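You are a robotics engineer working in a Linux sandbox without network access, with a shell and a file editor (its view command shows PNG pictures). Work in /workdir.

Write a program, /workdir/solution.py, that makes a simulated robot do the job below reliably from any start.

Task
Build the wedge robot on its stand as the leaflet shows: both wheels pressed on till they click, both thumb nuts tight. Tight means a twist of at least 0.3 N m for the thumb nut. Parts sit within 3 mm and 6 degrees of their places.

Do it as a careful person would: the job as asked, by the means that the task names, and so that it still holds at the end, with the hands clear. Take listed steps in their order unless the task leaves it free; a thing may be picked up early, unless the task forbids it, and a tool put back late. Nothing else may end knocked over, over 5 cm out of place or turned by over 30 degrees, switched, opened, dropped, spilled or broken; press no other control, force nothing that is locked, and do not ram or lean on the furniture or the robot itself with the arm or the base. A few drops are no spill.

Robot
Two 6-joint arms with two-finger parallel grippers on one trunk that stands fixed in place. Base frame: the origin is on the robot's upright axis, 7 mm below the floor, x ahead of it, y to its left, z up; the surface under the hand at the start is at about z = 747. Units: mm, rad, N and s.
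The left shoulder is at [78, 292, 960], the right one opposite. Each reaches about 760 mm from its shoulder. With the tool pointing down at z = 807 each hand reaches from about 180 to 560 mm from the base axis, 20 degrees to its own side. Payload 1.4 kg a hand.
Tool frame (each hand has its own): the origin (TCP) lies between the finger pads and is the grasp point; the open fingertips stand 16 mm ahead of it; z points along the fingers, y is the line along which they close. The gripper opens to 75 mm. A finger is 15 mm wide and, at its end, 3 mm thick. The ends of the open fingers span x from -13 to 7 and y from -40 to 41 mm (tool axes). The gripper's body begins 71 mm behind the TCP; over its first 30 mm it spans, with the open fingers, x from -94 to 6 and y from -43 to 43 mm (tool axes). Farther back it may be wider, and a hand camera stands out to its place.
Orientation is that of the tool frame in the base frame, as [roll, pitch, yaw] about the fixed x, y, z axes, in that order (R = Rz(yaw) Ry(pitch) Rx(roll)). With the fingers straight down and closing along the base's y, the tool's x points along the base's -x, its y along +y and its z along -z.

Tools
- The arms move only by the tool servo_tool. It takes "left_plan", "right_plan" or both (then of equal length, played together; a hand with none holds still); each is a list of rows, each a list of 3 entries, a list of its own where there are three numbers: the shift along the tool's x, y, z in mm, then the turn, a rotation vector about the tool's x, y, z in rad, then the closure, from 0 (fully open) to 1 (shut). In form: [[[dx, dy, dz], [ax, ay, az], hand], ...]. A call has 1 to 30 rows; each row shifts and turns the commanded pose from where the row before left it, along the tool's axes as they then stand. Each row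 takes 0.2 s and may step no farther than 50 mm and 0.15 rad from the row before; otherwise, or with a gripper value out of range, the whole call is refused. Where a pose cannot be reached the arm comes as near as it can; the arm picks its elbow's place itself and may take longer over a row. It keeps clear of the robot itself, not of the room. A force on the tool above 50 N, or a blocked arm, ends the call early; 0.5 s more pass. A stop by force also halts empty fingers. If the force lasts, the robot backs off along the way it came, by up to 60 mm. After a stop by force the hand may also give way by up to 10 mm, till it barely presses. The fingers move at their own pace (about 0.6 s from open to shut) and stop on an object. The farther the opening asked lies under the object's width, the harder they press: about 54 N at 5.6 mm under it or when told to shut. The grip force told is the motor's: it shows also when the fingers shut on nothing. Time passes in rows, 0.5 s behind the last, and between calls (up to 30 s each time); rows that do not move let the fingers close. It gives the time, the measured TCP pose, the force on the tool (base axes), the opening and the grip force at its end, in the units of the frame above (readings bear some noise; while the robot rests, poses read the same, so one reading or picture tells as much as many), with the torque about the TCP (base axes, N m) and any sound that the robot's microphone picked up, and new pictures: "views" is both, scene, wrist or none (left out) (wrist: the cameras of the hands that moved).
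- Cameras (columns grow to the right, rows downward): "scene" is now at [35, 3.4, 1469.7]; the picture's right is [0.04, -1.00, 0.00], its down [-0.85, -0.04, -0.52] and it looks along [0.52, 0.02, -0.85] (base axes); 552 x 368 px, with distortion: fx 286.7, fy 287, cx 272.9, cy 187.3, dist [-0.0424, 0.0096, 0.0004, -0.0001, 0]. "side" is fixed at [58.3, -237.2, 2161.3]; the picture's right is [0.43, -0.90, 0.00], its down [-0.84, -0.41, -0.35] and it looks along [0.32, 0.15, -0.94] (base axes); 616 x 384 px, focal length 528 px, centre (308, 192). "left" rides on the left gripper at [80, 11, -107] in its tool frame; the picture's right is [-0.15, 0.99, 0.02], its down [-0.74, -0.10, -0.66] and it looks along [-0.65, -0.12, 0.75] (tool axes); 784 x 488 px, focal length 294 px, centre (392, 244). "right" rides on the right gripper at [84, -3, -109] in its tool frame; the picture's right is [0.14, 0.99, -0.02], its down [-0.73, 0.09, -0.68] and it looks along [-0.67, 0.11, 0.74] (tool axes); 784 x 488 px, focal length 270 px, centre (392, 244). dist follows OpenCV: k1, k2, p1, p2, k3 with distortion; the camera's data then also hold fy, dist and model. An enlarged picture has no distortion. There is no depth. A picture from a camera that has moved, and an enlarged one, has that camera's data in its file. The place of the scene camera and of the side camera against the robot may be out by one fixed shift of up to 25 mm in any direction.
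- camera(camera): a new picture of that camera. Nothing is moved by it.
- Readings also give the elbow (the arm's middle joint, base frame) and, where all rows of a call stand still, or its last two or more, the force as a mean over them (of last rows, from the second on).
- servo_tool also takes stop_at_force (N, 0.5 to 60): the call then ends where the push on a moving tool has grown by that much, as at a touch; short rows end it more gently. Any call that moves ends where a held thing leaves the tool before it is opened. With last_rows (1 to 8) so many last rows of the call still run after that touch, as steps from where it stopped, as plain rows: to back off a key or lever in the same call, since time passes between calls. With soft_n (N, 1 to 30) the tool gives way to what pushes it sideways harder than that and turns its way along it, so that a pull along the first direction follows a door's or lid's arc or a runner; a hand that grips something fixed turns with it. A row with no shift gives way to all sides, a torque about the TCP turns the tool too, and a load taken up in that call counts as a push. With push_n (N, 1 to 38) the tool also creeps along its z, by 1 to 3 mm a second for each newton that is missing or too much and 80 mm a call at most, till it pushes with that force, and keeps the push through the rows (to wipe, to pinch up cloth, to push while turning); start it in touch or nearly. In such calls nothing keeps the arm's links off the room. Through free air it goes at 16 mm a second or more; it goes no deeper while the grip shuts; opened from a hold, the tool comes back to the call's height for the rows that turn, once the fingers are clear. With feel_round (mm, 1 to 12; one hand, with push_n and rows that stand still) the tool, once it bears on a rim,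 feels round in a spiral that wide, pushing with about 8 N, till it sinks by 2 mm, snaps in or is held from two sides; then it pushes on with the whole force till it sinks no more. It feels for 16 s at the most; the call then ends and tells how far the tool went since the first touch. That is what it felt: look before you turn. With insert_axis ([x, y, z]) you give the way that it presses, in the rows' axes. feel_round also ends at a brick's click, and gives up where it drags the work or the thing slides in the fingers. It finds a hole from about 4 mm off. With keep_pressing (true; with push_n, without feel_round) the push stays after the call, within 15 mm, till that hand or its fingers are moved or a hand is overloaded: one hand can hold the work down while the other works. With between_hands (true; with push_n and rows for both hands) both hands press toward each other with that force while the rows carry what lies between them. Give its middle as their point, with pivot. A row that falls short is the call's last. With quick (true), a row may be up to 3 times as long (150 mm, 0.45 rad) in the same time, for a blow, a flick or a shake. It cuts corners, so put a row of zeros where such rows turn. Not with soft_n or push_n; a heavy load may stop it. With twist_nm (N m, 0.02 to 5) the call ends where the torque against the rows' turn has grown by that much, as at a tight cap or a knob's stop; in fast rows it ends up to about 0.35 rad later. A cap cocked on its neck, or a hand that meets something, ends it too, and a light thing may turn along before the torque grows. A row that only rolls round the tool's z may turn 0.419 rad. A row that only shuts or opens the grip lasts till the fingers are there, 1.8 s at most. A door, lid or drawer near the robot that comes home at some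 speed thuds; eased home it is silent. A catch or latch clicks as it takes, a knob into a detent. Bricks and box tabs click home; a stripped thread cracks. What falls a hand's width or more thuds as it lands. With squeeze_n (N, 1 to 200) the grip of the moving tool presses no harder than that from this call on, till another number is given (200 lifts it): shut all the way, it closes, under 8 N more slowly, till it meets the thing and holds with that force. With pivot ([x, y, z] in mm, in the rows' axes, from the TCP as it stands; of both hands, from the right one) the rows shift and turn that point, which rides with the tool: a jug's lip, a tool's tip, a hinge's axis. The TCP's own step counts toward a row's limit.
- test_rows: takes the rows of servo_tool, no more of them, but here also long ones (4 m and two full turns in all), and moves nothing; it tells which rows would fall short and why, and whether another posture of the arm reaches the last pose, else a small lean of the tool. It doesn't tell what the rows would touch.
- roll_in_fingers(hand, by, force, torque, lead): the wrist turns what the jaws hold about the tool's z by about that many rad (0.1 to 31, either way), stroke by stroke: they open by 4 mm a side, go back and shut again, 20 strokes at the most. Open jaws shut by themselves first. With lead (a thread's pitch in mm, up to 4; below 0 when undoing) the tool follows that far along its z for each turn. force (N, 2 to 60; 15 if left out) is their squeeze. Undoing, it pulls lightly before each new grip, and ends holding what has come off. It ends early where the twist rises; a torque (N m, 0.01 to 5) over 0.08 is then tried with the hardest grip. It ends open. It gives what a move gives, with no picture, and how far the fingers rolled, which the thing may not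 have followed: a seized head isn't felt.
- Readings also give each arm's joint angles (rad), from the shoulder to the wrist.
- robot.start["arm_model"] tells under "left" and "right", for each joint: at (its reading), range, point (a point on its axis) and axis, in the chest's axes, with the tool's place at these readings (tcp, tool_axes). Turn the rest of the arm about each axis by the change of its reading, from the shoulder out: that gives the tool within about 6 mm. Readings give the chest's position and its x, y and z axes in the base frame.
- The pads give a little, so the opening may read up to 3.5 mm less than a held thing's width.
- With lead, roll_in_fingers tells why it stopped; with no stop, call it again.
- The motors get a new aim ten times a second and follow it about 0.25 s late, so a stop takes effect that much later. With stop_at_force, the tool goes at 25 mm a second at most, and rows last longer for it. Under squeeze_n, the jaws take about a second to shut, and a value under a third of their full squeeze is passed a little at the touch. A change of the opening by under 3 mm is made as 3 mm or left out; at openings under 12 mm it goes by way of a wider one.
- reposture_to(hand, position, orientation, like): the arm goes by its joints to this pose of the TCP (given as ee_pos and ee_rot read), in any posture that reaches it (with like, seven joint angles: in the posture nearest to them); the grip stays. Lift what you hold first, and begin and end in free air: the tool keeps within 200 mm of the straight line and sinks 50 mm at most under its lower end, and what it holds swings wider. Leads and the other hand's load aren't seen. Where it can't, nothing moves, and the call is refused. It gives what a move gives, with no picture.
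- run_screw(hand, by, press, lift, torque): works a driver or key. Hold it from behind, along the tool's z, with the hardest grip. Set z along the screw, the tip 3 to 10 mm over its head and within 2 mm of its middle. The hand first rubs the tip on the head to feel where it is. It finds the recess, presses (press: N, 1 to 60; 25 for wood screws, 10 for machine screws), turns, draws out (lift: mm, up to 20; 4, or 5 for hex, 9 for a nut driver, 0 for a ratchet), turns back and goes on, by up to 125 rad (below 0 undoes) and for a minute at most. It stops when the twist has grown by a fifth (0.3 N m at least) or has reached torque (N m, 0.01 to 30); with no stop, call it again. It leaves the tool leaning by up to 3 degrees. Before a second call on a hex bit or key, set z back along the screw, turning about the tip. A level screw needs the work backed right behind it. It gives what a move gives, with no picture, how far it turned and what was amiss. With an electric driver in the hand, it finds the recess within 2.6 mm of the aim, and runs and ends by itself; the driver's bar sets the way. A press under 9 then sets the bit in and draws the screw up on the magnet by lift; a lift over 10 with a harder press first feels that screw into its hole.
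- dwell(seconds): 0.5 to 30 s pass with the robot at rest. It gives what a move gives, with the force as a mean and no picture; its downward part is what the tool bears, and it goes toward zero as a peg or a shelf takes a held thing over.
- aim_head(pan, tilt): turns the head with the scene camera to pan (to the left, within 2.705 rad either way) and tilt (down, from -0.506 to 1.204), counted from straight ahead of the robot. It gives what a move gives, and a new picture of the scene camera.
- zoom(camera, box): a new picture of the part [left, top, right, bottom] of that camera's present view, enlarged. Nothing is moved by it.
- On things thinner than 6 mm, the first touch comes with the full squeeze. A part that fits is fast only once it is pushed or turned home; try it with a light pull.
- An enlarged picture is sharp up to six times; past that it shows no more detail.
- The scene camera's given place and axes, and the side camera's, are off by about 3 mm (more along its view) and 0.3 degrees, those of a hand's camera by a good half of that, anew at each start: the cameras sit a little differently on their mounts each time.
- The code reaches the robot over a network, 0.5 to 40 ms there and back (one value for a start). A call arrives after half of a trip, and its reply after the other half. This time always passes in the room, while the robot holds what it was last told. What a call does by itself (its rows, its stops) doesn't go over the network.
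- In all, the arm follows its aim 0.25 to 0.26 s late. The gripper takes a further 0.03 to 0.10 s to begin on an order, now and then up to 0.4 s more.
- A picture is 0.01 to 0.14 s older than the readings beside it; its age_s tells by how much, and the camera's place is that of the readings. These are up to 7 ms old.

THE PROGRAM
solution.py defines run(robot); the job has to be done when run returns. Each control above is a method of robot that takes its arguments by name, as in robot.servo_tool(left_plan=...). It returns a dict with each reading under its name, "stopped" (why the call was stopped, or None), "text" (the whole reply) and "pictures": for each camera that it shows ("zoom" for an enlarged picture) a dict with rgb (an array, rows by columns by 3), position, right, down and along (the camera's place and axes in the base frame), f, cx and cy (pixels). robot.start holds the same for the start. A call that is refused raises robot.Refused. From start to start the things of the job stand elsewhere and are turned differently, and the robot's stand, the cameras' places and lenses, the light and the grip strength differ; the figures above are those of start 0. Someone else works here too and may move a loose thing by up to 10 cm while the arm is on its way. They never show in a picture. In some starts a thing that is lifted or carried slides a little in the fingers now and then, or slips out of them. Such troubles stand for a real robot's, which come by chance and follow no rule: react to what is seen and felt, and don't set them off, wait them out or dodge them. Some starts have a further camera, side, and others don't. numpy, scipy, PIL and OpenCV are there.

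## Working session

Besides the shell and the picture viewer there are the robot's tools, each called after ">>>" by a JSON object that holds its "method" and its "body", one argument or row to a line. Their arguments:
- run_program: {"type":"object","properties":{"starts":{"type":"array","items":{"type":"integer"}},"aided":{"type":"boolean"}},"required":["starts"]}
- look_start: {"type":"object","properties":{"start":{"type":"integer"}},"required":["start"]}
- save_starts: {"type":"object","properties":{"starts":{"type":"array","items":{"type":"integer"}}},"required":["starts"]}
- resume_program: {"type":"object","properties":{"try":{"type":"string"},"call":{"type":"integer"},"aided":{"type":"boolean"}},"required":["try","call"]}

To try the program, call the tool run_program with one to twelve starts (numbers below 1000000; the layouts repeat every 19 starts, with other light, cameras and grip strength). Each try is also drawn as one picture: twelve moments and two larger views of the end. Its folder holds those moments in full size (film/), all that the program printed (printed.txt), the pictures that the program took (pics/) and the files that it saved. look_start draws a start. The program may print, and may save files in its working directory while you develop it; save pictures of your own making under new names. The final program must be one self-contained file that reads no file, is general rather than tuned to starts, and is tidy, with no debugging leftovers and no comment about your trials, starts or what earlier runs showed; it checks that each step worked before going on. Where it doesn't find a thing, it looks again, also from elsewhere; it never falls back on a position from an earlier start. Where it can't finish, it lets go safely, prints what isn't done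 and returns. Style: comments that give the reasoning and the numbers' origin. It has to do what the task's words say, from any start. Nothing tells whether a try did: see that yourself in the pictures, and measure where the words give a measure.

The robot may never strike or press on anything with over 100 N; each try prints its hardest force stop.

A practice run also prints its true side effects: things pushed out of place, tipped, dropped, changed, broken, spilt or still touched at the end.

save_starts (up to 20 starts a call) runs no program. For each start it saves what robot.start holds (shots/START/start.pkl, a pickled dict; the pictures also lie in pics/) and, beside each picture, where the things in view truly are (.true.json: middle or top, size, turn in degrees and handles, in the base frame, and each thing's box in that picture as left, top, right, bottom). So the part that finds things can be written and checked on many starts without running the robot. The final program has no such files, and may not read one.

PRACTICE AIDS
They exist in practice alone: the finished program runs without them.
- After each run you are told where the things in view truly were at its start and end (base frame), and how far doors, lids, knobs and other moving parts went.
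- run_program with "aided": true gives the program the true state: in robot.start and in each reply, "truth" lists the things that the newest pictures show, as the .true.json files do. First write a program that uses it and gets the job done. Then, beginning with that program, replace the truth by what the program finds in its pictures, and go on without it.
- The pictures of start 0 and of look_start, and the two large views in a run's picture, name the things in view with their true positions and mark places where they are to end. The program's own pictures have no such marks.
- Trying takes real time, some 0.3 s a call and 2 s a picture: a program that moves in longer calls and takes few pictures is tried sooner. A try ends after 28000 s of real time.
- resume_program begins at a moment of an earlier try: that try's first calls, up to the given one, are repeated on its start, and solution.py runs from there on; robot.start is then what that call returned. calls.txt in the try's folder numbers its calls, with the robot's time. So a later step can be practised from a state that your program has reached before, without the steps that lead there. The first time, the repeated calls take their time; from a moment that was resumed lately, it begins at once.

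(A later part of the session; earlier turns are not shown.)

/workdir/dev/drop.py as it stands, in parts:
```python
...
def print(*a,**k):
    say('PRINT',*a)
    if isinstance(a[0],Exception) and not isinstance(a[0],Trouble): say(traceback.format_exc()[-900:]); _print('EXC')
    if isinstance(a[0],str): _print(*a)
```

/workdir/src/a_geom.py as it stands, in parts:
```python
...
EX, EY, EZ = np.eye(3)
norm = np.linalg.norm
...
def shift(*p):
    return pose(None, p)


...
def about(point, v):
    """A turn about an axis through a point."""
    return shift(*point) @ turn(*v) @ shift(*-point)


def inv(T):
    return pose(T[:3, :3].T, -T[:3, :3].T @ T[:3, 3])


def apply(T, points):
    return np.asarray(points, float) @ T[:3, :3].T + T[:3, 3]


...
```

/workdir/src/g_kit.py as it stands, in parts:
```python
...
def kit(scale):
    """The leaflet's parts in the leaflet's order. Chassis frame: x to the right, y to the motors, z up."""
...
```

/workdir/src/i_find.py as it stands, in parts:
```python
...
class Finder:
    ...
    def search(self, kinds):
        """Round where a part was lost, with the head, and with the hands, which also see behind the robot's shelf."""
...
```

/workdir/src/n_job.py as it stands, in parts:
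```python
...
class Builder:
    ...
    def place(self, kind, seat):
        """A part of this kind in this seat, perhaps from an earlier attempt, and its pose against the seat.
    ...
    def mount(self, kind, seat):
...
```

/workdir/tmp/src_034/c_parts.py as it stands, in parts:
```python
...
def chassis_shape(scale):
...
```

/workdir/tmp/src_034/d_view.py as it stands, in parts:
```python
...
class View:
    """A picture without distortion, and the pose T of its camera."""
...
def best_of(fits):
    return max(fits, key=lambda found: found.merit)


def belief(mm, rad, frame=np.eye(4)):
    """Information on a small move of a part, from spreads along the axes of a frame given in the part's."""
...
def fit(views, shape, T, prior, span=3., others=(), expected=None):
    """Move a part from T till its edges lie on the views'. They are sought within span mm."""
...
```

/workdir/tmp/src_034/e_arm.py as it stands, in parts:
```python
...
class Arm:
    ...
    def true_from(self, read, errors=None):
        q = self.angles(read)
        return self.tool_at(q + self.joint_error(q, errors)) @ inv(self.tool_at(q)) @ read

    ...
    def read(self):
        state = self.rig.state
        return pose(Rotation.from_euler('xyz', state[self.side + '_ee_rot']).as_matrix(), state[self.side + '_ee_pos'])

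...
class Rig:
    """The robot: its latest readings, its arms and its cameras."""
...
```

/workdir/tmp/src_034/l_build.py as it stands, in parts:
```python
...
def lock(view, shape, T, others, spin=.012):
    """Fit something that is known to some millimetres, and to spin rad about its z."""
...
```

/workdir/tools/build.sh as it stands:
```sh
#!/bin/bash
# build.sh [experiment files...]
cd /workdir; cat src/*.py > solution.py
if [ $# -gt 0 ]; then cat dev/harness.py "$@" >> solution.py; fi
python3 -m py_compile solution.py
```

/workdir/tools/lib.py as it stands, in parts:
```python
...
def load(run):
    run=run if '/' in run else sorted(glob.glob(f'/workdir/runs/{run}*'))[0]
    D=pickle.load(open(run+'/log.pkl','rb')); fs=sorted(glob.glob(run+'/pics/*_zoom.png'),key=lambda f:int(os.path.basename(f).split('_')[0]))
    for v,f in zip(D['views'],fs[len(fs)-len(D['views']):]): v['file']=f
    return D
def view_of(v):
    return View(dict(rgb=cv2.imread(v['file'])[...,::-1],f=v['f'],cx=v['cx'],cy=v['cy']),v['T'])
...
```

>>> {"method": "run_program", "body": {
  "starts": [101,102,103,104,105,106,107,108,109,110,111,112]
}}

```text
start 101: the program ran to its end; ended at 1849 s after 874 calls; force stops 0; side effects: none; picture: runs/042_start101/film.png
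truly, at the start (base frame, mm): gear motor middle [462.0, 126.0, 768.0], turned -93.0 degrees; gear motor middle [467.0, -124.0, 768.0], turned 28.0 degrees; battery pack middle [455.0, 318.0, 768.0], turned 23.0 degrees; radio receiver middle [372.0, 44.0, 767.0], turned 61.0 degrees; front ramp middle [581.0, 283.0, 773.0], turned -36.0 degrees; top plate middle [605.0, -300.0, 768.0], turned -18.0 degrees; robot wheel middle [367.0, 199.0, 780.0], turned 78.0 degrees; robot wheel middle [396.0, -196.0, 780.0], turned -101.0 degrees; thumb nut middle [383.0, -147.0, 765.0], turned -116.0 degrees; thumb nut middle [362.0, -295.0, 765.0], turned 29.0 degrees; robot chassis middle [478.0, -1.0, 797.0], turned -85.0 degrees; wedge work board middle [469.0, -2.0, 766.0], turned -85.0 degrees
truly, at the end (base frame, mm): gear motor middle [506.0, 50.0, 791.0], turned 6.0 degrees; gear motor middle [515.0, -47.0, 791.0], turned -171.0 degrees; battery pack middle [462.0, 18.0, 790.0], turned -85.0 degrees; radio receiver middle [467.0, -40.0, 789.0], turned -85.0 degrees; front ramp middle [396.0, -8.0, 788.0], turned -85.0 degrees; top plate middle [478.0, -1.0, 813.0], turned 95.0 degrees; robot wheel middle [504.0, 76.0, 791.0], turned 5.0 degrees; robot wheel middle [517.0, -73.0, 791.0], turned 5.0 degrees; thumb nut middle [420.0, -7.0, 814.0], turned -82.0 degrees; thumb nut middle [537.0, 4.0, 814.0], turned 8.0 degrees
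the left arm was stopped: stopped in row 5 (left hand): the held thing left the tool; the commanded pose is now the measured one
the right arm was stopped: stopped in row 15 (right hand): the held thing left the tool; the commanded pose is now the measured one
The wedge robot is built.

start 102: the program ran to its end; ended at 1483 s after 737 calls; force stops 0; side effects: none; picture: runs/042_start102/film.png
truly, at the start (base frame, mm): gear motor middle [357.0, 122.0, 766.0], turned -136.0 degrees; gear motor middle [331.0, -194.0, 766.0], turned -161.0 degrees; battery pack middle [230.0, 143.0, 766.0], turned 77.0 degrees; radio receiver middle [295.0, 276.0, 765.0], turned -19.0 degrees; front ramp middle [481.0, 167.0, 771.0], turned -109.0 degrees; top plate middle [402.0, -376.0, 766.0], turned -92.0 degrees; robot wheel middle [288.0, 131.0, 778.0], turned 77.0 degrees; robot wheel middle [232.0, -234.0, 778.0], turned -102.0 degrees; thumb nut middle [211.0, -307.0, 763.0], turned 46.0 degrees; thumb nut middle [233.0, -54.0, 763.0], turned -40.0 degrees; robot chassis middle [357.0, -39.0, 794.0], turned -97.0 degrees; wedge work board middle [347.0, -38.0, 764.0], turned -97.0 degrees; wedge robot leaflet middle [688.0, 12.0, 880.0], turned -102.0 degrees
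truly, at the end (base frame, mm): gear motor middle [393.0, 7.0, 788.0], turned -3.0 degrees; gear motor middle [383.0, -89.0, 788.0], turned -176.0 degrees; battery pack middle [344.0, -16.0, 788.0], turned 84.0 degrees; radio receiver middle [338.0, -72.0, 787.0], turned -97.0 degrees; front ramp middle [274.0, -28.0, 786.0], turned -96.0 degrees; top plate middle [357.0, -37.0, 810.0], turned 84.0 degrees; robot wheel middle [396.0, 33.0, 788.0], turned -6.0 degrees; robot wheel middle [380.0, -115.0, 788.0], turned -6.0 degrees; thumb nut middle [415.0, -44.0, 811.0], turned 18.0 degrees; thumb nut middle [298.0, -31.0, 811.0], turned 80.0 degrees
the right arm was stopped: stopped in row 7 (right hand): the held thing left the tool; the commanded pose is now the measured one
The wedge robot is built.

start 103: the program ran to its end; ended at 1752 s after 830 calls; force stops 0; side effects: none; picture: runs/042_start103/film.png
truly, at the start (base frame, mm): gear motor middle [359.0, 44.0, 757.0], turned 24.0 degrees; gear motor middle [315.0, -196.0, 757.0], turned -116.0 degrees; battery pack middle [228.0, -10.0, 756.0], turned 127.0 degrees; radio receiver middle [397.0, 177.0, 755.0], turned 165.0 degrees; front ramp middle [506.0, 10.0, 761.0], turned -94.0 degrees; top plate middle [454.0, -254.0, 756.0], turned -16.0 degrees; robot wheel middle [290.0, 100.0, 768.0], turned 86.0 degrees; robot wheel middle [245.0, -247.0, 768.0], turned 173.0 degrees; thumb nut middle [250.0, -319.0, 753.0], turned 132.0 degrees; thumb nut middle [187.0, -370.0, 753.0], turned 3.0 degrees; robot chassis middle [363.0, -73.0, 785.0], turned -97.0 degrees; wedge work board middle [354.0, -72.0, 755.0], turned -97.0 degrees; wedge robot leaflet middle [693.0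, -88.0, 871.0], turned -86.0 degrees
truly, at the end (base frame, mm): gear motor middle [398.0, -27.0, 779.0], turned 6.0 degrees; gear motor middle [387.0, -124.0, 779.0], turned 174.0 degrees; battery pack middle [348.0, -50.0, 780.0], turned -96.0 degrees; radio receiver middle [342.0, -107.0, 778.0], turned 83.0 degrees; front ramp middle [279.0, -62.0, 776.0], turned -97.0 degrees; top plate middle [362.0, -72.0, 801.0], turned 84.0 degrees; robot wheel middle [401.0, -1.0, 779.0], turned 174.0 degrees; robot wheel middle [384.0, -150.0, 779.0], turned 173.0 degrees; thumb nut middle [303.0, -65.0, 802.0], turned 7.0 degrees; thumb nut middle [419.0, -79.0, 802.0], turned 66.0 degrees
The wedge robot is built.

start 104: the program ran to its end; ended at 2057 s after 994 calls; force stops 0; side effects: none; picture: runs/042_start104/film.png
truly, at the start (base frame, mm): gear motor middle [397.0, 171.0, 755.0], turned 172.0 degrees; gear motor middle [495.0, -101.0, 755.0], turned -89.0 degrees; battery pack middle [270.0, 273.0, 754.0], turned -177.0 degrees; radio receiver middle [407.0, 321.0, 753.0], turned -166.0 degrees; front ramp middle [489.0, 243.0, 760.0], turned -78.0 degrees; top plate middle [600.0, -307.0, 754.0], turned -68.0 degrees; robot wheel middle [319.0, 184.0, 767.0], turned 130.0 degrees; robot wheel middle [398.0, -175.0, 767.0], turned -153.0 degrees; thumb nut middle [305.0, -72.0, 748.0], turned 57.0 degrees; thumb nut middle [364.0, -147.0, 751.0], turned 115.0 degrees; robot chassis middle [465.0, 20.0, 784.0], turned -76.0 degrees; wedge work board middle [456.0, 17.0, 753.0], turned -76.0 degrees
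truly, at the end (base frame, mm): gear motor middle [484.0, 77.0, 778.0], turned 25.0 degrees; gear motor middle [509.0, -22.0, 778.0], turned -168.0 degrees; battery pack middle [445.0, 37.0, 778.0], turned -77.0 degrees; radio receiver middle [459.0, -22.0, 777.0], turned 104.0 degrees; front ramp middle [381.0, -1.0, 775.0], turned -76.0 degrees; top plate middle [465.0, 20.0, 801.0], turned 104.0 degrees; robot wheel middle [516.0, -48.0, 778.0], turned -166.0 degrees; robot wheel middle [478.0, 104.0, 778.0], turned 14.0 degrees; thumb nut middle [525.0, 35.0, 802.0], turned -65.0 degrees; thumb nut middle [406.0, 4.0, 802.0], turned -52.0 degrees
the wheel does not find its seat
the right arm was stopped: stopped in row 5 (right hand): the held thing left the tool; the commanded pose is now the measured one
The wedge robot is built.

start 105: the program ran to its end; ended at 1437 s after 705 calls; force stops 0; side effects: none; picture: runs/042_start105/film.png
truly, at the start (base frame, mm): gear motor middle [417.0, 190.0, 769.0], turned -13.0 degrees; gear motor middle [399.0, -130.0, 769.0], turned -63.0 degrees; battery pack middle [309.0, 161.0, 768.0], turned -47.0 degrees; radio receiver middle [229.0, 53.0, 763.0], turned 173.0 degrees; front ramp middle [512.0, 286.0, 774.0], turned 68.0 degrees; top plate middle [445.0, -301.0, 768.0], turned 66.0 degrees; robot wheel middle [327.0, 212.0, 781.0], turned -81.0 degrees; robot wheel middle [297.0, -160.0, 781.0], turned 120.0 degrees; thumb nut middle [244.0, -357.0, 757.0], turned -160.0 degrees; thumb nut middle [289.0, -32.0, 765.0], turned -118.0 degrees; robot chassis middle [413.0, 28.0, 798.0], turned -94.0 degrees; wedge work board middle [403.0, 28.0, 767.0], turned -94.0 degrees
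truly, at the end (base frame, mm): gear motor middle [448.0, 77.0, 792.0], turned -4.0 degrees; gear motor middle [441.0, -25.0, 792.0], turned 174.0 degrees; battery pack middle [398.0, 50.0, 792.0], turned -94.0 degrees; radio receiver middle [394.0, -10.0, 791.0], turned -94.0 degrees; front ramp middle [325.0, 34.0, 789.0], turned -94.0 degrees; top plate middle [412.0, 28.0, 815.0], turned 86.0 degrees; robot wheel middle [450.0, 104.0, 792.0], turned -4.0 degrees; robot wheel middle [439.0, -53.0, 792.0], turned -4.0 degrees; thumb nut middle [473.0, 24.0, 816.0], turned -150.0 degrees; thumb nut middle [351.0, 32.0, 816.0], turned 59.0 degrees
The wedge robot is built.

start 106: the program ran to its end; ended at 1478 s after 727 calls; force stops 0; side effects: none; picture: runs/042_start106/film.png
truly, at the start (base frame, mm): gear motor middle [486.0, 46.0, 761.0], turned -38.0 degrees; gear motor middle [457.0, -267.0, 761.0], turned -72.0 degrees; battery pack middle [351.0, -70.0, 761.0], turned -180.0 degrees; radio receiver middle [322.0, -346.0, 760.0], turned -92.0 degrees; front ramp middle [594.0, 184.0, 766.0], turned 109.0 degrees; top plate middle [578.0, -341.0, 761.0], turned 8.0 degrees; robot wheel middle [389.0, 79.0, 774.0], turned 76.0 degrees; robot wheel middle [377.0, -288.0, 774.0], turned 6.0 degrees; thumb nut middle [316.0, -140.0, 758.0], turned 116.0 degrees; thumb nut middle [483.0, 253.0, 758.0], turned 108.0 degrees; robot chassis middle [482.0, -91.0, 791.0], turned -90.0 degrees; wedge work board middle [472.0, -91.0, 759.0], turned -90.0 degrees
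truly, at the end (base frame, mm): gear motor middle [515.0, -38.0, 785.0], turned 0.0 degrees; gear motor middle [514.0, -142.0, 785.0], turned -169.0 degrees; battery pack middle [465.0, -68.0, 785.0], turned -91.0 degrees; radio receiver middle [465.0, -129.0, 784.0], turned 89.0 degrees; front ramp middle [393.0, -89.0, 782.0], turned -91.0 degrees; top plate middle [482.0, -89.0, 808.0], turned 90.0 degrees; robot wheel middle [516.0, -11.0, 785.0], turned -1.0 degrees; robot wheel middle [514.0, -170.0, 785.0], turned 0.0 degrees; thumb nut middle [419.0, -90.0, 809.0], turned -81.0 degrees; thumb nut middle [543.0, -90.0, 809.0], turned -63.0 degrees
the right arm was stopped: stopped in row 6 (right hand): the held thing left the tool; the commanded pose is now the measured one
The wedge robot is built.

start 107: the program ran to its end; ended at 1636 s after 825 calls; force stops 0; side effects: none; picture: runs/042_start107/film.png
truly, at the start (base frame, mm): gear motor middle [369.0, 196.0, 760.0], turned -102.0 degrees; gear motor middle [383.0, -119.0, 760.0], turned -57.0 degrees; battery pack middle [287.0, 256.0, 760.0], turned 146.0 degrees; radio receiver middle [238.0, 63.0, 759.0], turned -58.0 degrees; front ramp middle [449.0, 258.0, 765.0], turned 87.0 degrees; top plate middle [529.0, -279.0, 760.0], turned 130.0 degrees; robot wheel middle [275.0, 202.0, 772.0], turned -113.0 degrees; robot wheel middle [327.0, -175.0, 772.0], turned 118.0 degrees; thumb nut middle [432.0, -96.0, 757.0], turned 1.0 degrees; thumb nut middle [282.0, -214.0, 757.0], turned 150.0 degrees; robot chassis middle [395.0, 30.0, 788.0], turned -83.0 degrees; wedge work board middle [386.0, 29.0, 758.0], turned -83.0 degrees; wedge robot leaflet middle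 [690.0, 96.0, 874.0], turned -70.0 degrees
truly, at the end (base frame, mm): gear motor middle [420.0, 85.0, 782.0], turned 5.0 degrees; gear motor middle [432.0, -11.0, 782.0], turned -160.0 degrees; battery pack middle [377.0, 52.0, 782.0], turned 97.0 degrees; radio receiver middle [384.0, -5.0, 781.0], turned 97.0 degrees; front ramp middle [313.0, 23.0, 780.0], turned -83.0 degrees; top plate middle [394.0, 34.0, 804.0], turned -83.0 degrees; robot wheel middle [417.0, 111.0, 782.0], turned -173.0 degrees; robot wheel middle [435.0, -37.0, 782.0], turned 7.0 degrees; thumb nut middle [453.0, 40.0, 805.0], turned -129.0 degrees; thumb nut middle [337.0, 26.0, 805.0], turned 125.0 degrees
the left arm was stopped: stopped in row 9 (left hand): the held thing left the tool; the commanded pose is now the measured one
The wedge robot is built.

start 108: the program ran to its end; ended at 1446 s after 705 calls; force stops 0; side effects: none; picture: runs/042_start108/film.png
truly, at the start (base frame, mm): gear motor middle [370.0, 251.0, 752.0], turned 34.0 degrees; gear motor middle [448.0, -76.0, 752.0], turned -83.0 degrees; battery pack middle [321.0, 47.0, 752.0], turned -99.0 degrees; radio receiver middle [293.0, 360.0, 751.0], turned -132.0 degrees; front ramp middle [497.0, 346.0, 757.0], turned -108.0 degrees; top plate middle [597.0, -184.0, 752.0], turned 61.0 degrees; robot wheel middle [297.0, 254.0, 764.0], turned 97.0 degrees; robot wheel middle [369.0, -93.0, 764.0], turned -87.0 degrees; thumb nut middle [460.0, -266.0, 749.0], turned -128.0 degrees; thumb nut middle [354.0, -35.0, 749.0], turned 97.0 degrees; robot chassis middle [432.0, 95.0, 781.0], turned -79.0 degrees; wedge work board middle [423.0, 93.0, 750.0], turned -79.0 degrees
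truly, at the end (base frame, mm): gear motor middle [455.0, 151.0, 775.0], turned 16.0 degrees; gear motor middle [473.0, 52.0, 775.0], turned -162.0 degrees; battery pack middle [413.0, 113.0, 775.0], turned -79.0 degrees; radio receiver middle [424.0, 55.0, 774.0], turned 101.0 degrees; front ramp middle [349.0, 78.0, 772.0], turned -79.0 degrees; top plate middle [433.0, 94.0, 798.0], turned 101.0 degrees; robot wheel middle [450.0, 177.0, 775.0], turned 10.0 degrees; robot wheel middle [478.0, 25.0, 775.0], turned 11.0 degrees; thumb nut middle [491.0, 106.0, 798.0], turned 29.0 degrees; thumb nut middle [373.0, 84.0, 798.0], turned -64.0 degrees
The wedge robot is built.

start 109: the program ran to its end; ended at 1764 s after 904 calls; force stops 0; side effects: none; picture: runs/042_start109/film.png
truly, at the start (base frame, mm): gear motor middle [367.0, 102.0, 751.0], turned 119.0 degrees; gear motor middle [546.0, -138.0, 751.0], turned -90.0 degrees; battery pack middle [333.0, 177.0, 751.0], turned 123.0 degrees; radio receiver middle [446.0, -151.0, 750.0], turned -178.0 degrees; front ramp middle [435.0, 177.0, 756.0], turned 145.0 degrees; top plate middle [736.0, -227.0, 751.0], turned -70.0 degrees; robot wheel middle [288.0, 101.0, 763.0], turned 115.0 degrees; robot wheel middle [483.0, -233.0, 763.0], turned -150.0 degrees; thumb nut middle [484.0, -285.0, 748.0], turned -19.0 degrees; thumb nut middle [335.0, 11.0, 748.0], turned -69.0 degrees; robot chassis middle [473.0, -15.0, 781.0], turned -60.0 degrees; wedge work board middle [464.0, -20.0, 749.0], turned -60.0 degrees
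truly, at the end (base frame, mm): gear motor middle [526.0, -42.0, 774.0], turned 37.0 degrees; gear motor middle [475.0, 45.0, 774.0], turned -148.0 degrees; battery pack middle [448.0, -4.0, 774.0], turned 120.0 degrees; radio receiver middle [478.0, -56.0, 773.0], turned -60.0 degrees; front ramp middle [398.0, -58.0, 771.0], turned -60.0 degrees; top plate middle [472.0, -14.0, 797.0], turned -60.0 degrees; robot wheel middle [540.0, -65.0, 774.0], turned -150.0 degrees; robot wheel middle [461.0, 69.0, 774.0], turned 30.0 degrees; thumb nut middle [525.0, 16.0, 798.0], turned 156.0 degrees; thumb nut middle [420.0, -45.0, 798.0], turned -97.0 degrees
the left arm was stopped: stopped in row 5 (left hand): the held thing left the tool; the commanded pose is now the measured one
the plate is not seen in the hand; it is set down as it was gripped
the left arm was stopped: stopped in row 4 (left hand): the held thing left the tool; the commanded pose is now the measured one
The wedge robot is built.

start 110: the program ran to its end; ended at 1898 s after 938 calls; force stops 0; side effects: none; picture: runs/042_start110/film.png
truly, at the start (base frame, mm): gear motor middle [331.0, 118.0, 756.0], turned -49.0 degrees; gear motor middle [328.0, -148.0, 756.0], turned -174.0 degrees; battery pack middle [225.0, 43.0, 756.0], turned -53.0 degrees; radio receiver middle [263.0, -322.0, 755.0], turned 160.0 degrees; front ramp middle [420.0, 194.0, 761.0], turned -84.0 degrees; top plate middle [473.0, -311.0, 756.0], turned 155.0 degrees; robot wheel middle [246.0, 175.0, 768.0], turned 90.0 degrees; robot wheel middle [240.0, -194.0, 768.0], turned -93.0 degrees; thumb nut middle [198.0, -335.0, 753.0], turned -19.0 degrees; thumb nut middle [236.0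, 281.0, 753.0], turned 115.0 degrees; robot chassis middle [340.0, -5.0, 785.0], turned -90.0 degrees; wedge work board middle [330.0, -5.0, 754.0], turned -90.0 degrees; wedge robot leaflet middle [658.0, -83.0, 870.0], turned -90.0 degrees
truly, at the end (base frame, mm): gear motor middle [370.0, 44.0, 779.0], turned -174.0 degrees; gear motor middle [369.0, -55.0, 779.0], turned -1.0 degrees; battery pack middle [323.0, 16.0, 779.0], turned -90.0 degrees; radio receiver middle [322.0, -42.0, 778.0], turned 90.0 degrees; front ramp middle [254.0, -5.0, 776.0], turned -90.0 degrees; top plate middle [339.0, -5.0, 801.0], turned -91.0 degrees; robot wheel middle [371.0, 70.0, 779.0], turned 0.0 degrees; robot wheel middle [370.0, -82.0, 779.0], turned 1.0 degrees; thumb nut middle [397.0, -6.0, 802.0], turned -98.0 degrees; thumb nut middle [279.0, -5.0, 802.0], turned 114.0 degrees
the ramp is not seen where it was left
The wedge robot is built.

start 111: the program ran to its end; ended at 1492 s after 585 calls; force stops 0; side effects: none; picture: runs/042_start111/film.png
truly, at the start (base frame, mm): gear motor middle [338.0, 80.0, 763.0], turned -117.0 degrees; gear motor middle [369.0, -225.0, 763.0], turned 7.0 degrees; battery pack middle [233.0, -10.0, 762.0], turned 136.0 degrees; radio receiver middle [379.0, 266.0, 761.0], turned -102.0 degrees; front ramp middle [430.0, 138.0, 768.0], turned -151.0 degrees; top plate middle [471.0, -329.0, 762.0], turned -99.0 degrees; robot wheel middle [274.0, 119.0, 775.0], turned -86.0 degrees; robot wheel middle [292.0, -272.0, 775.0], turned -177.0 degrees; thumb nut middle [226.0, -85.0, 760.0], turned -100.0 degrees; thumb nut middle [254.0, -408.0, 760.0], turned 55.0 degrees; robot chassis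 middle [382.0, -73.0, 792.0], turned -87.0 degrees; wedge work board middle [372.0, -74.0, 761.0], turned -87.0 degrees; wedge robot leaflet middle [708.0, -137.0, 876.0], turned -88.0 degrees
truly, at the end (base frame, mm): gear motor middle [414.0, -22.0, 795.0], turned -71.0 degrees; gear motor middle [418.0, -121.0, 786.0], turned 94.0 degrees; battery pack middle [234.0, -10.0, 762.0], turned 136.0 degrees; radio receiver middle [379.0, 266.0, 761.0], turned -102.0 degrees; front ramp middle [430.0, 139.0, 768.0], turned -151.0 degrees; top plate middle [471.0, -329.0, 762.0], turned -99.0 degrees; robot wheel middle [411.0, 10.0, 775.0], turned -175.0 degrees; robot wheel middle [293.0, -272.0, 775.0], turned -177.0 degrees; thumb nut middle [226.0, -85.0, 760.0], turned -100.0 degrees; thumb nut middle [254.0, -408.0, 760.0], turned 55.0 degrees
the wheel does not sit in its place
the motor is not seen where it was left
the motor does not find its seat
the motor does not find its seat
the motor does not find its seat
the wheel is not seen where it was left
the motor is not seen where it was left
the motor does not find its seat
the motor does not find its seat
Not done: motor, wheel, wheel, receiver, battery, ramp, plate, nut, nut.

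start 112: the program ran to its end; ended at 1474 s after 719 calls; force stops 0; side effects: none; picture: runs/042_start112/film.png
truly, at the start (base frame, mm): gear motor middle [358.0, 17.0, 765.0], turned -12.0 degrees; gear motor middle [342.0, -251.0, 765.0], turned -154.0 degrees; battery pack middle [223.0, 199.0, 765.0], turned 28.0 degrees; radio receiver middle [372.0, 106.0, 764.0], turned 55.0 degrees; front ramp middle [407.0, 189.0, 770.0], turned 1.0 degrees; top plate middle [402.0, -412.0, 765.0], turned -56.0 degrees; robot wheel middle [274.0, 84.0, 777.0], turned 174.0 degrees; robot wheel middle [239.0, -304.0, 777.0], turned 180.0 degrees; thumb nut middle [233.0, -78.0, 762.0], turned 89.0 degrees; thumb nut middle [240.0, -232.0, 762.0], turned -163.0 degrees; robot chassis middle [354.0, -110.0, 794.0], turned -95.0 degrees; wedge work board middle [345.0, -109.0, 764.0], turned -95.0 degrees; wedge robot leaflet middle [664.0, -158.0, 879.0], turned -90.0 degrees
truly, at the end (base frame, mm): gear motor middle [390.0, -63.0, 788.0], turned -16.0 degrees; gear motor middle [381.0, -160.0, 788.0], turned -126.0 degrees; battery pack middle [341.0, -87.0, 787.0], turned 85.0 degrees; radio receiver middle [336.0, -144.0, 786.0], turned 85.0 degrees; front ramp middle [272.0, -102.0, 785.0], turned -95.0 degrees; top plate middle [354.0, -108.0, 810.0], turned 85.0 degrees; robot wheel middle [392.0, -37.0, 788.0], turned -5.0 degrees; robot wheel middle [379.0, -186.0, 788.0], turned 175.0 degrees; thumb nut middle [413.0, -114.0, 811.0], turned 139.0 degrees; thumb nut middle [296.0, -104.0, 811.0], turned 129.0 degrees
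The wedge robot is built.
```

View /workdir/runs/042_start107/film.png

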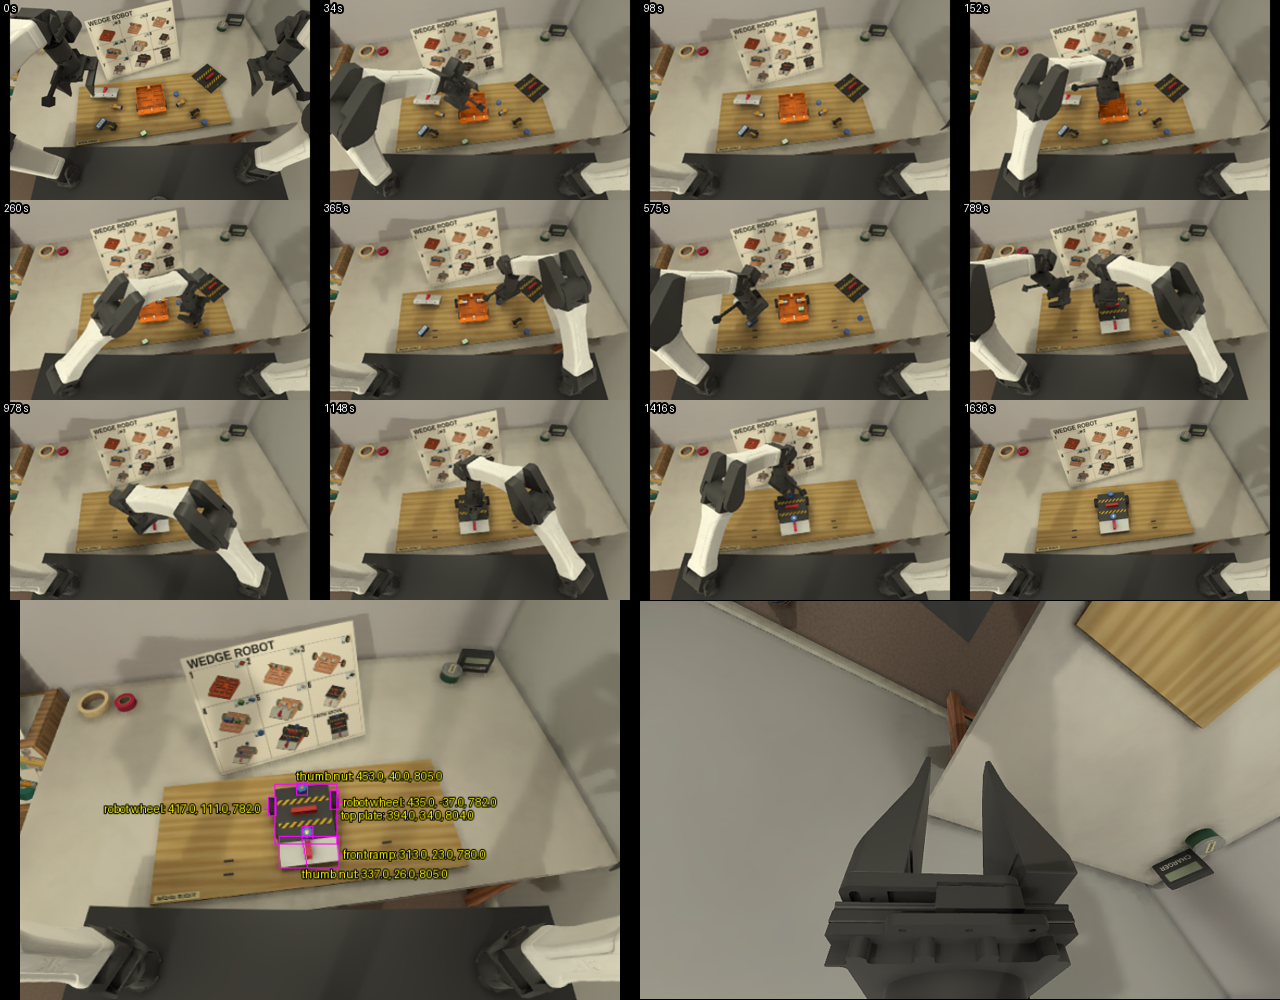

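```bash
cd /workdir && cat tools/pics.py; ls runs/042_start111/ runs/042_start111/film; ls runs/042_start111/pics | grep png | wc -l; cat runs/042_start111/printed.txt | head -20
```

```text
# pics.py run from to [cols] [crop x0,y0,x1,y1 as shares] : sheet of a clean run's pictures
import sys,glob,os,cv2,numpy as np
r,a,b=sys.argv[1],int(sys.argv[2]),int(sys.argv[3]); cols=int(sys.argv[4]) if len(sys.argv)>4 else 6
c=list(map(float,sys.argv[5].split(','))) if len(sys.argv)>5 else [0,0,1,1]
ims=[]
for f in sorted(glob.glob(f'/workdir/runs/{r}/pics/*.png'),key=lambda f:int(os.path.basename(f).split('_')[0])):
    n=int(os.path.basename(f).split('_')[0])
    if a<=n<=b:
        im=cv2.imread(f); h,w=im.shape[:2]; im=im[int(c[1]*h):int(c[3]*h),int(c[0]*w):int(c[2]*w)]
        W=1500//cols; im=cv2.resize(im,(W,int(W*.62*(c[3]-c[1])/(c[2]-c[0]))),interpolation=cv2.INTER_AREA); cv2.putText(im,str(n),(2,12),0,.45,(0,255,255),1); ims.append(im)
while len(ims)%cols: ims.append(ims[0]*0)
cv2.imwrite('/workdir/tmp/a.png',np.vstack([np.hstack(ims[i:i+cols]) for i in range(0,len(ims),cols)]))
runs/042_start111/:
calls.txt
film
film.png
pics
printed.txt
solution.py

runs/042_start111/film:
00_0s.png
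01_38s.png
02_96s.png
03_143s.png
04_212s.png
05_347s.png
06_498s.png
07_774s.png
08_907s.png
09_1060s.png
10_1317s.png
11_1492s.png
192
the wheel does not sit in its place
the motor is not seen where it was left
the motor does not find its seat
the motor does not find its seat
the motor does not find its seat
the wheel is not seen where it was left
the motor is not seen where it was left
the motor does not find its seat
the motor does not find its seat
Not done: motor, wheel, wheel, receiver, battery, ramp, plate, nut, nut.
```

```bash
cd /workdir && ls runs/042_start111/pics | grep png | head -3; python3 tools/pics.py 042_start111 50 85 6; grep -n zoom runs/042_start111/calls.txt | awk '{n++; if(n>=50 && n<=86) printf "%d:%s ", n, $1}' | sed 's/:[0-9]*:/:/g'
```

```text
000_left.png
000_right.png
000_scene.png
50:108 51:110 52:114 53:116 54:120 55:122 56:124 57:130 58:132 59:135 60:141 61:144 62:146 63:150 64:152 65:157 66:158 67:159 68:165 69:167 70:180 71:181 72:182 73:183 74:184 75:185 76:186 77:187 78:189 79:191 80:197 81:199 82:203 83:206 84:210 85:213 86:217 
```

View /workdir/tmp/a.png

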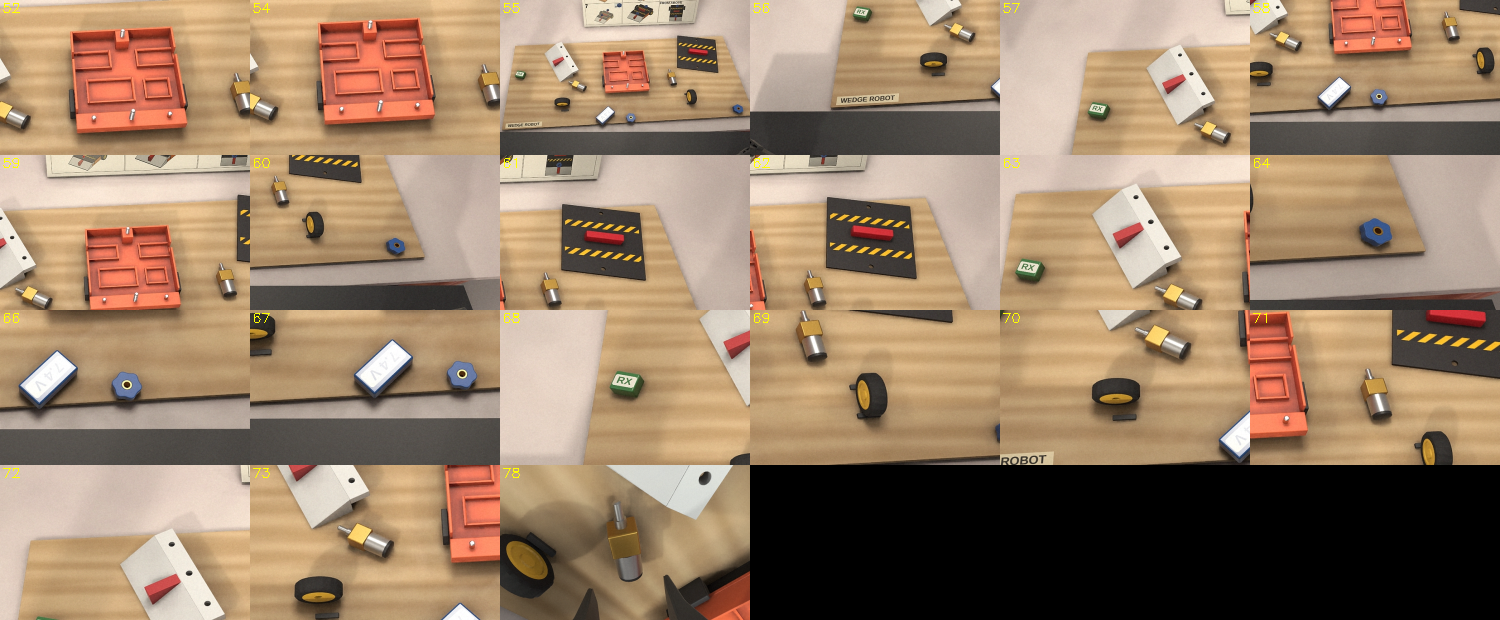

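```bash
cd /workdir && python3 tools/pics.py 042_start111 165 265 6
```

```text
(no output)
```

View /workdir/tmp/a.png

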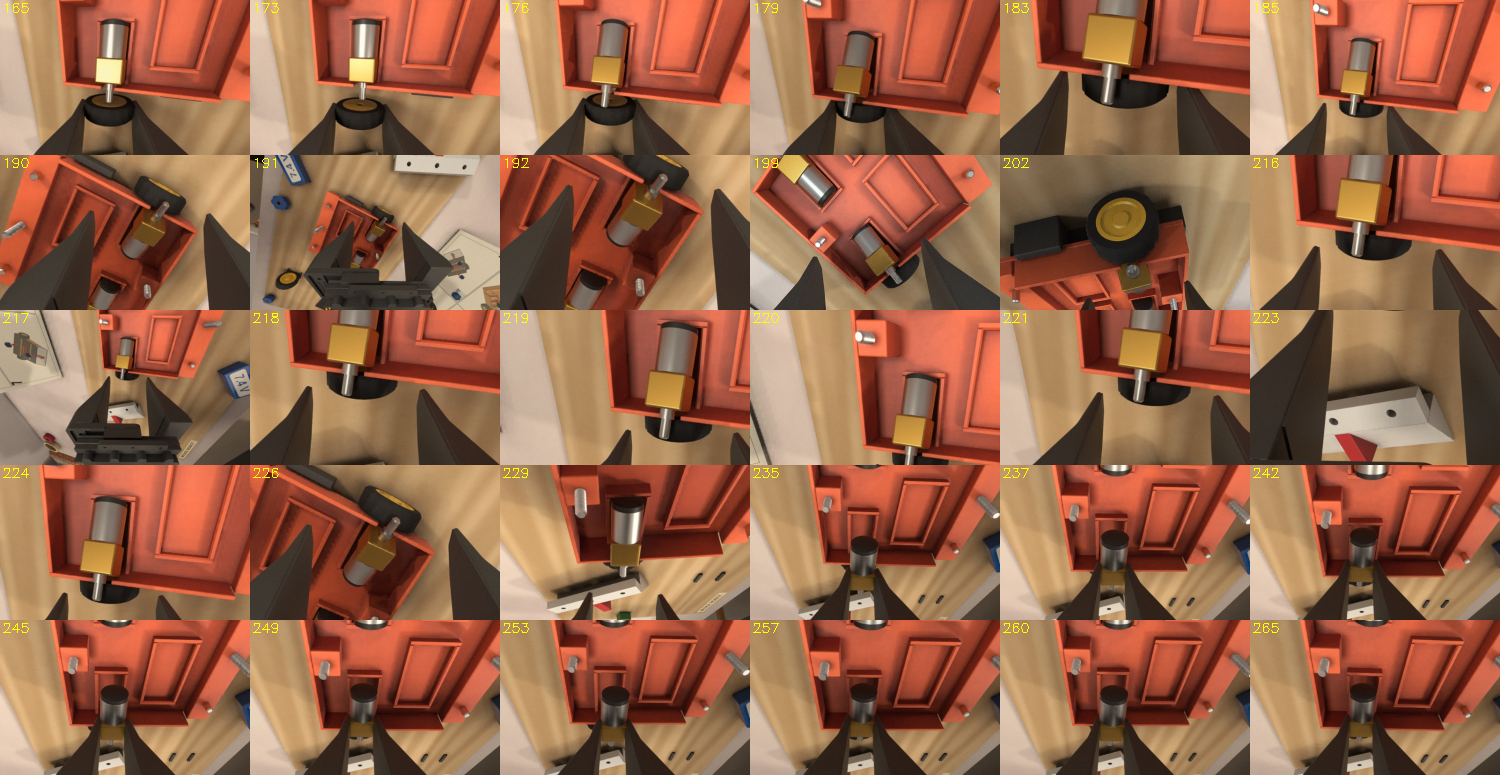

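```bash
cd /workdir && cat tools/cl.py | head -30; cat > dev/only_survey.py <<'EOF'
Builder.build=lambda self: self.fetcher.finder.search(self.bench.kinds)
EOF
tools/build.sh dev/trace.py dev/full.py dev/only_survey.py; sed -n 128,182p runs/042_start111/calls.txt | awk '{printf "%s:%s:%s ", $1,$2,substr($4,1,1)}'
```

```text
# cl.py run from to: calls in short
exec(open('/workdir/tools/lib.py').read())
D=load('/workdir/runs/'+sys.argv[1])
for i in range(int(sys.argv[2])-1,int(sys.argv[3])):
    e=D['log'][i]; s=e['state']; p=e['args'].get('left_plan') or e['args'].get('right_plan')
    side='left' if 'left_plan' in e['args'] or e['args'].get('camera')=='left' else 'right'
    if not p: print(i+1,e['name'],e['args'].get('camera')); continue
    print(i+1,side[0],len(p),'w',s[side+'_gripper_width'],'F',np.round(s[side+'_force']),e['tool'][side][:3,3].round(1),'lag',(e['aim'][side]-readpose(s,side))[:3,3].round(),*([np.round(s[side+'_joint angles'],2)] if 'q' in sys.argv else []),*[(t['centre'],t['yaw'],t['tilt']) for t in e['truth'] or [] if any(len(a)>2 and a in t['name'] for a in sys.argv[4:])])
128:281.3:s 129:286.9:s 130:286.9:z 131:292.2:s 132:292.2:z 133:299.1:s 134:305.6:s 135:305.6:z 136:307.7:s 137:313.3:s 138:315.0:s 139:321.3:s 140:325.8:s 141:325.8:z 142:332.8:s 143:339.3:s 144:339.3:z 145:346.6:s 146:346.6:z 147:348.6:s 148:349.7:s 149:351.1:s 150:351.1:z 151:352.5:s 152:352.5:z 153:354.5:s 154:355.4:s 155:357.1:s 156:363.9:s 157:363.9:z 158:364.3:z 159:364.6:z 160:371.3:s 161:372.2:s 162:374.0:s 163:380.0:s 164:385.9:s 165:385.9:z 166:395.6:s 167:395.6:z 168:397.8:s 169:398.8:s 170:399.7:s 171:400.6:s 172:401.5:s 173:403.2:s 174:404.1:s 175:405.2:s 176:415.2:s 177:417.9:s 178:424.6:s 179:427.3:s 180:427.3:z 181:427.7:z 182:428.0:z 
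```

>>> {"method": "run_program", "body": {
  "starts": [111],
  "aided": true
}}

```text
start 111: the program ran to its end; ended at 105 s after 57 calls; force stops 0; side effects: none; picture: runs/043_start111/film.png
truly, at the start (base frame, mm): gear motor middle [338.0, 80.0, 763.0], turned -117.0 degrees; gear motor middle [369.0, -225.0, 763.0], turned 7.0 degrees; battery pack middle [233.0, -10.0, 762.0], turned 136.0 degrees; radio receiver middle [379.0, 266.0, 761.0], turned -102.0 degrees; front ramp middle [430.0, 138.0, 768.0], turned -151.0 degrees; top plate middle [471.0, -329.0, 762.0], turned -99.0 degrees; robot wheel middle [274.0, 119.0, 775.0], turned -86.0 degrees; robot wheel middle [292.0, -272.0, 775.0], turned -177.0 degrees; thumb nut middle [226.0, -85.0, 760.0], turned -100.0 degrees; thumb nut middle [254.0, -408.0, 760.0], turned 55.0 degrees; robot chassis middle [382.0, -73.0, 792.0], turned -87.0 degrees; wedge work board middle [372.0, -74.0, 761.0], turned -87.0 degrees; wedge robot leaflet middle [708.0, -137.0, 876.0], turned -88.0 degrees
truly, at the end (base frame, mm): gear motor middle [338.0, 80.0, 763.0], turned -117.0 degrees; gear motor middle [369.0, -225.0, 763.0], turned 7.0 degrees; battery pack middle [233.0, -10.0, 762.0], turned 136.0 degrees; radio receiver middle [379.0, 266.0, 761.0], turned -102.0 degrees; front ramp middle [430.0, 138.0, 768.0], turned -151.0 degrees; top plate middle [471.0, -329.0, 762.0], turned -99.0 degrees; robot wheel middle [274.0, 119.0, 775.0], turned -86.0 degrees; robot wheel middle [292.0, -272.0, 775.0], turned -177.0 degrees; thumb nut middle [226.0, -85.0, 760.0], turned -100.0 degrees; thumb nut middle [254.0, -408.0, 760.0], turned 55.0 degrees
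Not done: motor, motor, wheel, wheel, receiver, battery, ramp, plate, nut, nut.
```

```bash
cd /workdir && cat > tmp/t3.py <<'EOF'
exec(open('/workdir/tools/lib.py').read())
def tip(V,k,place,wheelT,s,ch,K):
    seat=k.seats[int((inv(place)@wheelT)[0,3]>0)]; T=place@seat
    oth=[(ch,place),(K['wheel'].shape,wheelT)]
    F=[fit([V],k.shape,T@about(s*np.array((-45,0,-8)),-a*EY),belief(1,(.1,.04,.08),shift(-45*s,0,-8*s)),4,oth) for a in (0,.14,.28,.42)]
    b=best_of(F); return apply(inv(T)@b.T,(18*s,0,0)),b,apply(inv(wheelT)@b.T,(18*s,0,0))
if __name__=='__main__':
  D=pickle.load(open('runs/043_start111/log.pkl','rb')); s=D['scale']; K={k.name:k for k in kit(s)}; ch=chassis_shape(s)
  class F: start=D['start']
  rig=Rig(F); a=rig.arms[0]; m0=a.mount.copy(); a.__dict__.update(D['arms'][0])
  for n in (154,163,165,173,176,179,185):
    fs=glob.glob(f'runs/042_start111/pics/{n}_zoom.png')
    if not fs: continue
    J=json.load(open(fs[0][:-4]+'.json')); J['rgb']=cv2.imread(fs[0])[...,::-1]
    if 'f' not in J: print(J.keys()); break
    V=View(J); V.T=a.true_from(V.T@inv(m0))@a.mount
    c=lock(V,ch,D['place'],[]); t,b,_=tip(V,K['motor'],c.T,c.T@K['wheel'].seats[0]@shift(10,0,0),s,ch,K); print(n,round(c.support,2),t.round(1),round(b.support,2))
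  for r in sorted(glob.glob('runs/03[05]*')):
    D=load(r); s=D['scale']; K={k.name:k for k in kit(s)}; ch=chassis_shape(s); out=[]
    for v in D['views']:
        w=[f for f in v['fits'] if f[0]=='wheel']; c=[f for f in v['fits'] if f[0]=='chassis']
        if not w or not c or v['camera']=='scene' or not 40<v['width'][v['camera']]<50: continue
        W,C=(v['T']@max(x,key=lambda f:f[2]-15/max(f[3],15))[1] for x in (w,c)); d=abs((inv(C)@W)[0,3])-80.5*s
        if d>14: continue
        V=view_of(v); t,b,rel=tip(V,K['motor'],C,W,s,ch,K)
        m=min([x for x in v['truth'] if 'motor' in x['name']],key=lambda x:norm(x['centre']-W[:3,3]))
        out.append(f"d{d:.0f} z{t[2]:.0f} r{norm(rel[1:]):.0f} ({b.support*10:.0f}) t{abs(90-m['tilt'])}")
    print(r[5:],'; '.join(out))
EOF
python3 tmp/t3.py
```

```text
165 0.21 [10.8  1.2 21.1] 0.46
173 0.27 [12.5  1.4 10.5] 0.55
176 0.19 [ 6.6 -1.1 25.4] 0.33
179 0.27 [ 5.4 -4.  28. ] 0.3
185 0.22 [ 4.9  0.1 27.4] 0.52
030_start1 d2 z-2 r1 (8) t0; d1 z-0 r2 (9) t2; d11 z-1 r1 (7) t0; d11 z3 r4 (7) t1; d11 z-1 r1 (7) t0; d14 z-1 r2 (8) t0; d11 z-0 r1 (8) t1; d11 z-0 r1 (8) t1; d11 z-0 r1 (8) t1; d11 z-3 r3 (7) t1; d11 z-1 r1 (8) t0; d11 z-3 r2 (7) t0; d14 z7 r6 (7) t0; d11 z-4 r4 (8) t1; d1 z-4 r7 (8) t2; d0 z-4 r4 (8) t0
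030_start10 d11 z-3 r5 (7) t2; d11 z-1 r3 (8) t0; d11 z4 r7 (8) t3; d11 z1 r5 (8) t2; d11 z2 r7 (8) t3; d13 z1 r1 (8) t2; d11 z1 r1 (8) t2; d3 z-3 r6 (8) t3; d0 z-3 r4 (8) t0; d11 z-1 r2 (8) t1; d1 z-2 r3 (8) t0; d1 z-0 r3 (9) t3
030_start16 d2 z-5 r5 (8) t0; d1 z-3 r4 (8) t1; d11 z-4 r3 (8) t1; d11 z0 r2 (8) t2; d14 z0 r3 (7) t1; d1 z-4 r4 (8) t1; d1 z1 r1 (7) t0
030_start17 d4 z-2 r1 (8) t0; d2 z0 r0 (9) t1; d4 z3 r1 (8) t4; d1 z1 r1 (8) t1
035_start12 d3 z22 r20 (3) t2; d1 z19 r19 (4) t0; d1 z-2 r2 (8) t0; d1 z-1 r2 (8) t1
035_start2 d5 z-0 r2 (7) t1; d1 z-1 r2 (7) t0; d4 z-2 r2 (8) t0; d1 z-1 r1 (8) t1
035_start5 d4 z1 r0 (7) t2; d1 z-3 r4 (7) t2; d2 z4 r5 (7) t3; d3 z-1 r1 (7) t3
035_start9 
```

```bash
cd /workdir && cat runs/042_start111/pics/176_zoom.json | cut -c1-600; echo; cat runs/042_start111/pics/000_left.json | cut -c1-500
```

```text
{"position": [386.3, -57.5, 914.0], "right": [-0.975, -0.009, -0.2222], "down": [-0.1077, 0.8933, 0.4365], "along": [0.1946, 0.4495, -0.8718], "f": 478.3, "cx": 325.3, "cy": 366.0, "age_s": 0.054}

{"position": [253.4, 220.3, 1097.8], "right": [0.1956, 0.9806, 0.0131], "down": [0.7261, -0.1537, 0.6702], "along": [0.6593, -0.1216, -0.742], "f": 310.3, "cx": 392.0, "cy": 244.0, "age_s": 0.051}
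```

```bash
cd /workdir && sed -i 's/a=rig.arms\[0\]; m0=a.mount.copy(); a.__dict__.update(D\[.arms.\]\[0\])/a=rig.arms[1]; m0=a.mount.copy(); a.__dict__.update(D["arms"][1])/; s/for r in sorted(glob.glob(.runs\/03\[05\]\*.)):/for r in sorted(glob.glob("runs\/"+sys.argv[1])):/' tmp/t3.py && python3 tmp/t3.py none
```

```text
165 0.78 [16.3  0.1  4.9] 0.75
173 0.75 [16.9  0.1 -0.9] 0.73
176 0.75 [12.3 -0.2 19.5] 0.85
179 0.74 [10.6 -4.1 24.1] 0.86
185 0.77 [12.8 -2.8 19.9] 0.82
```

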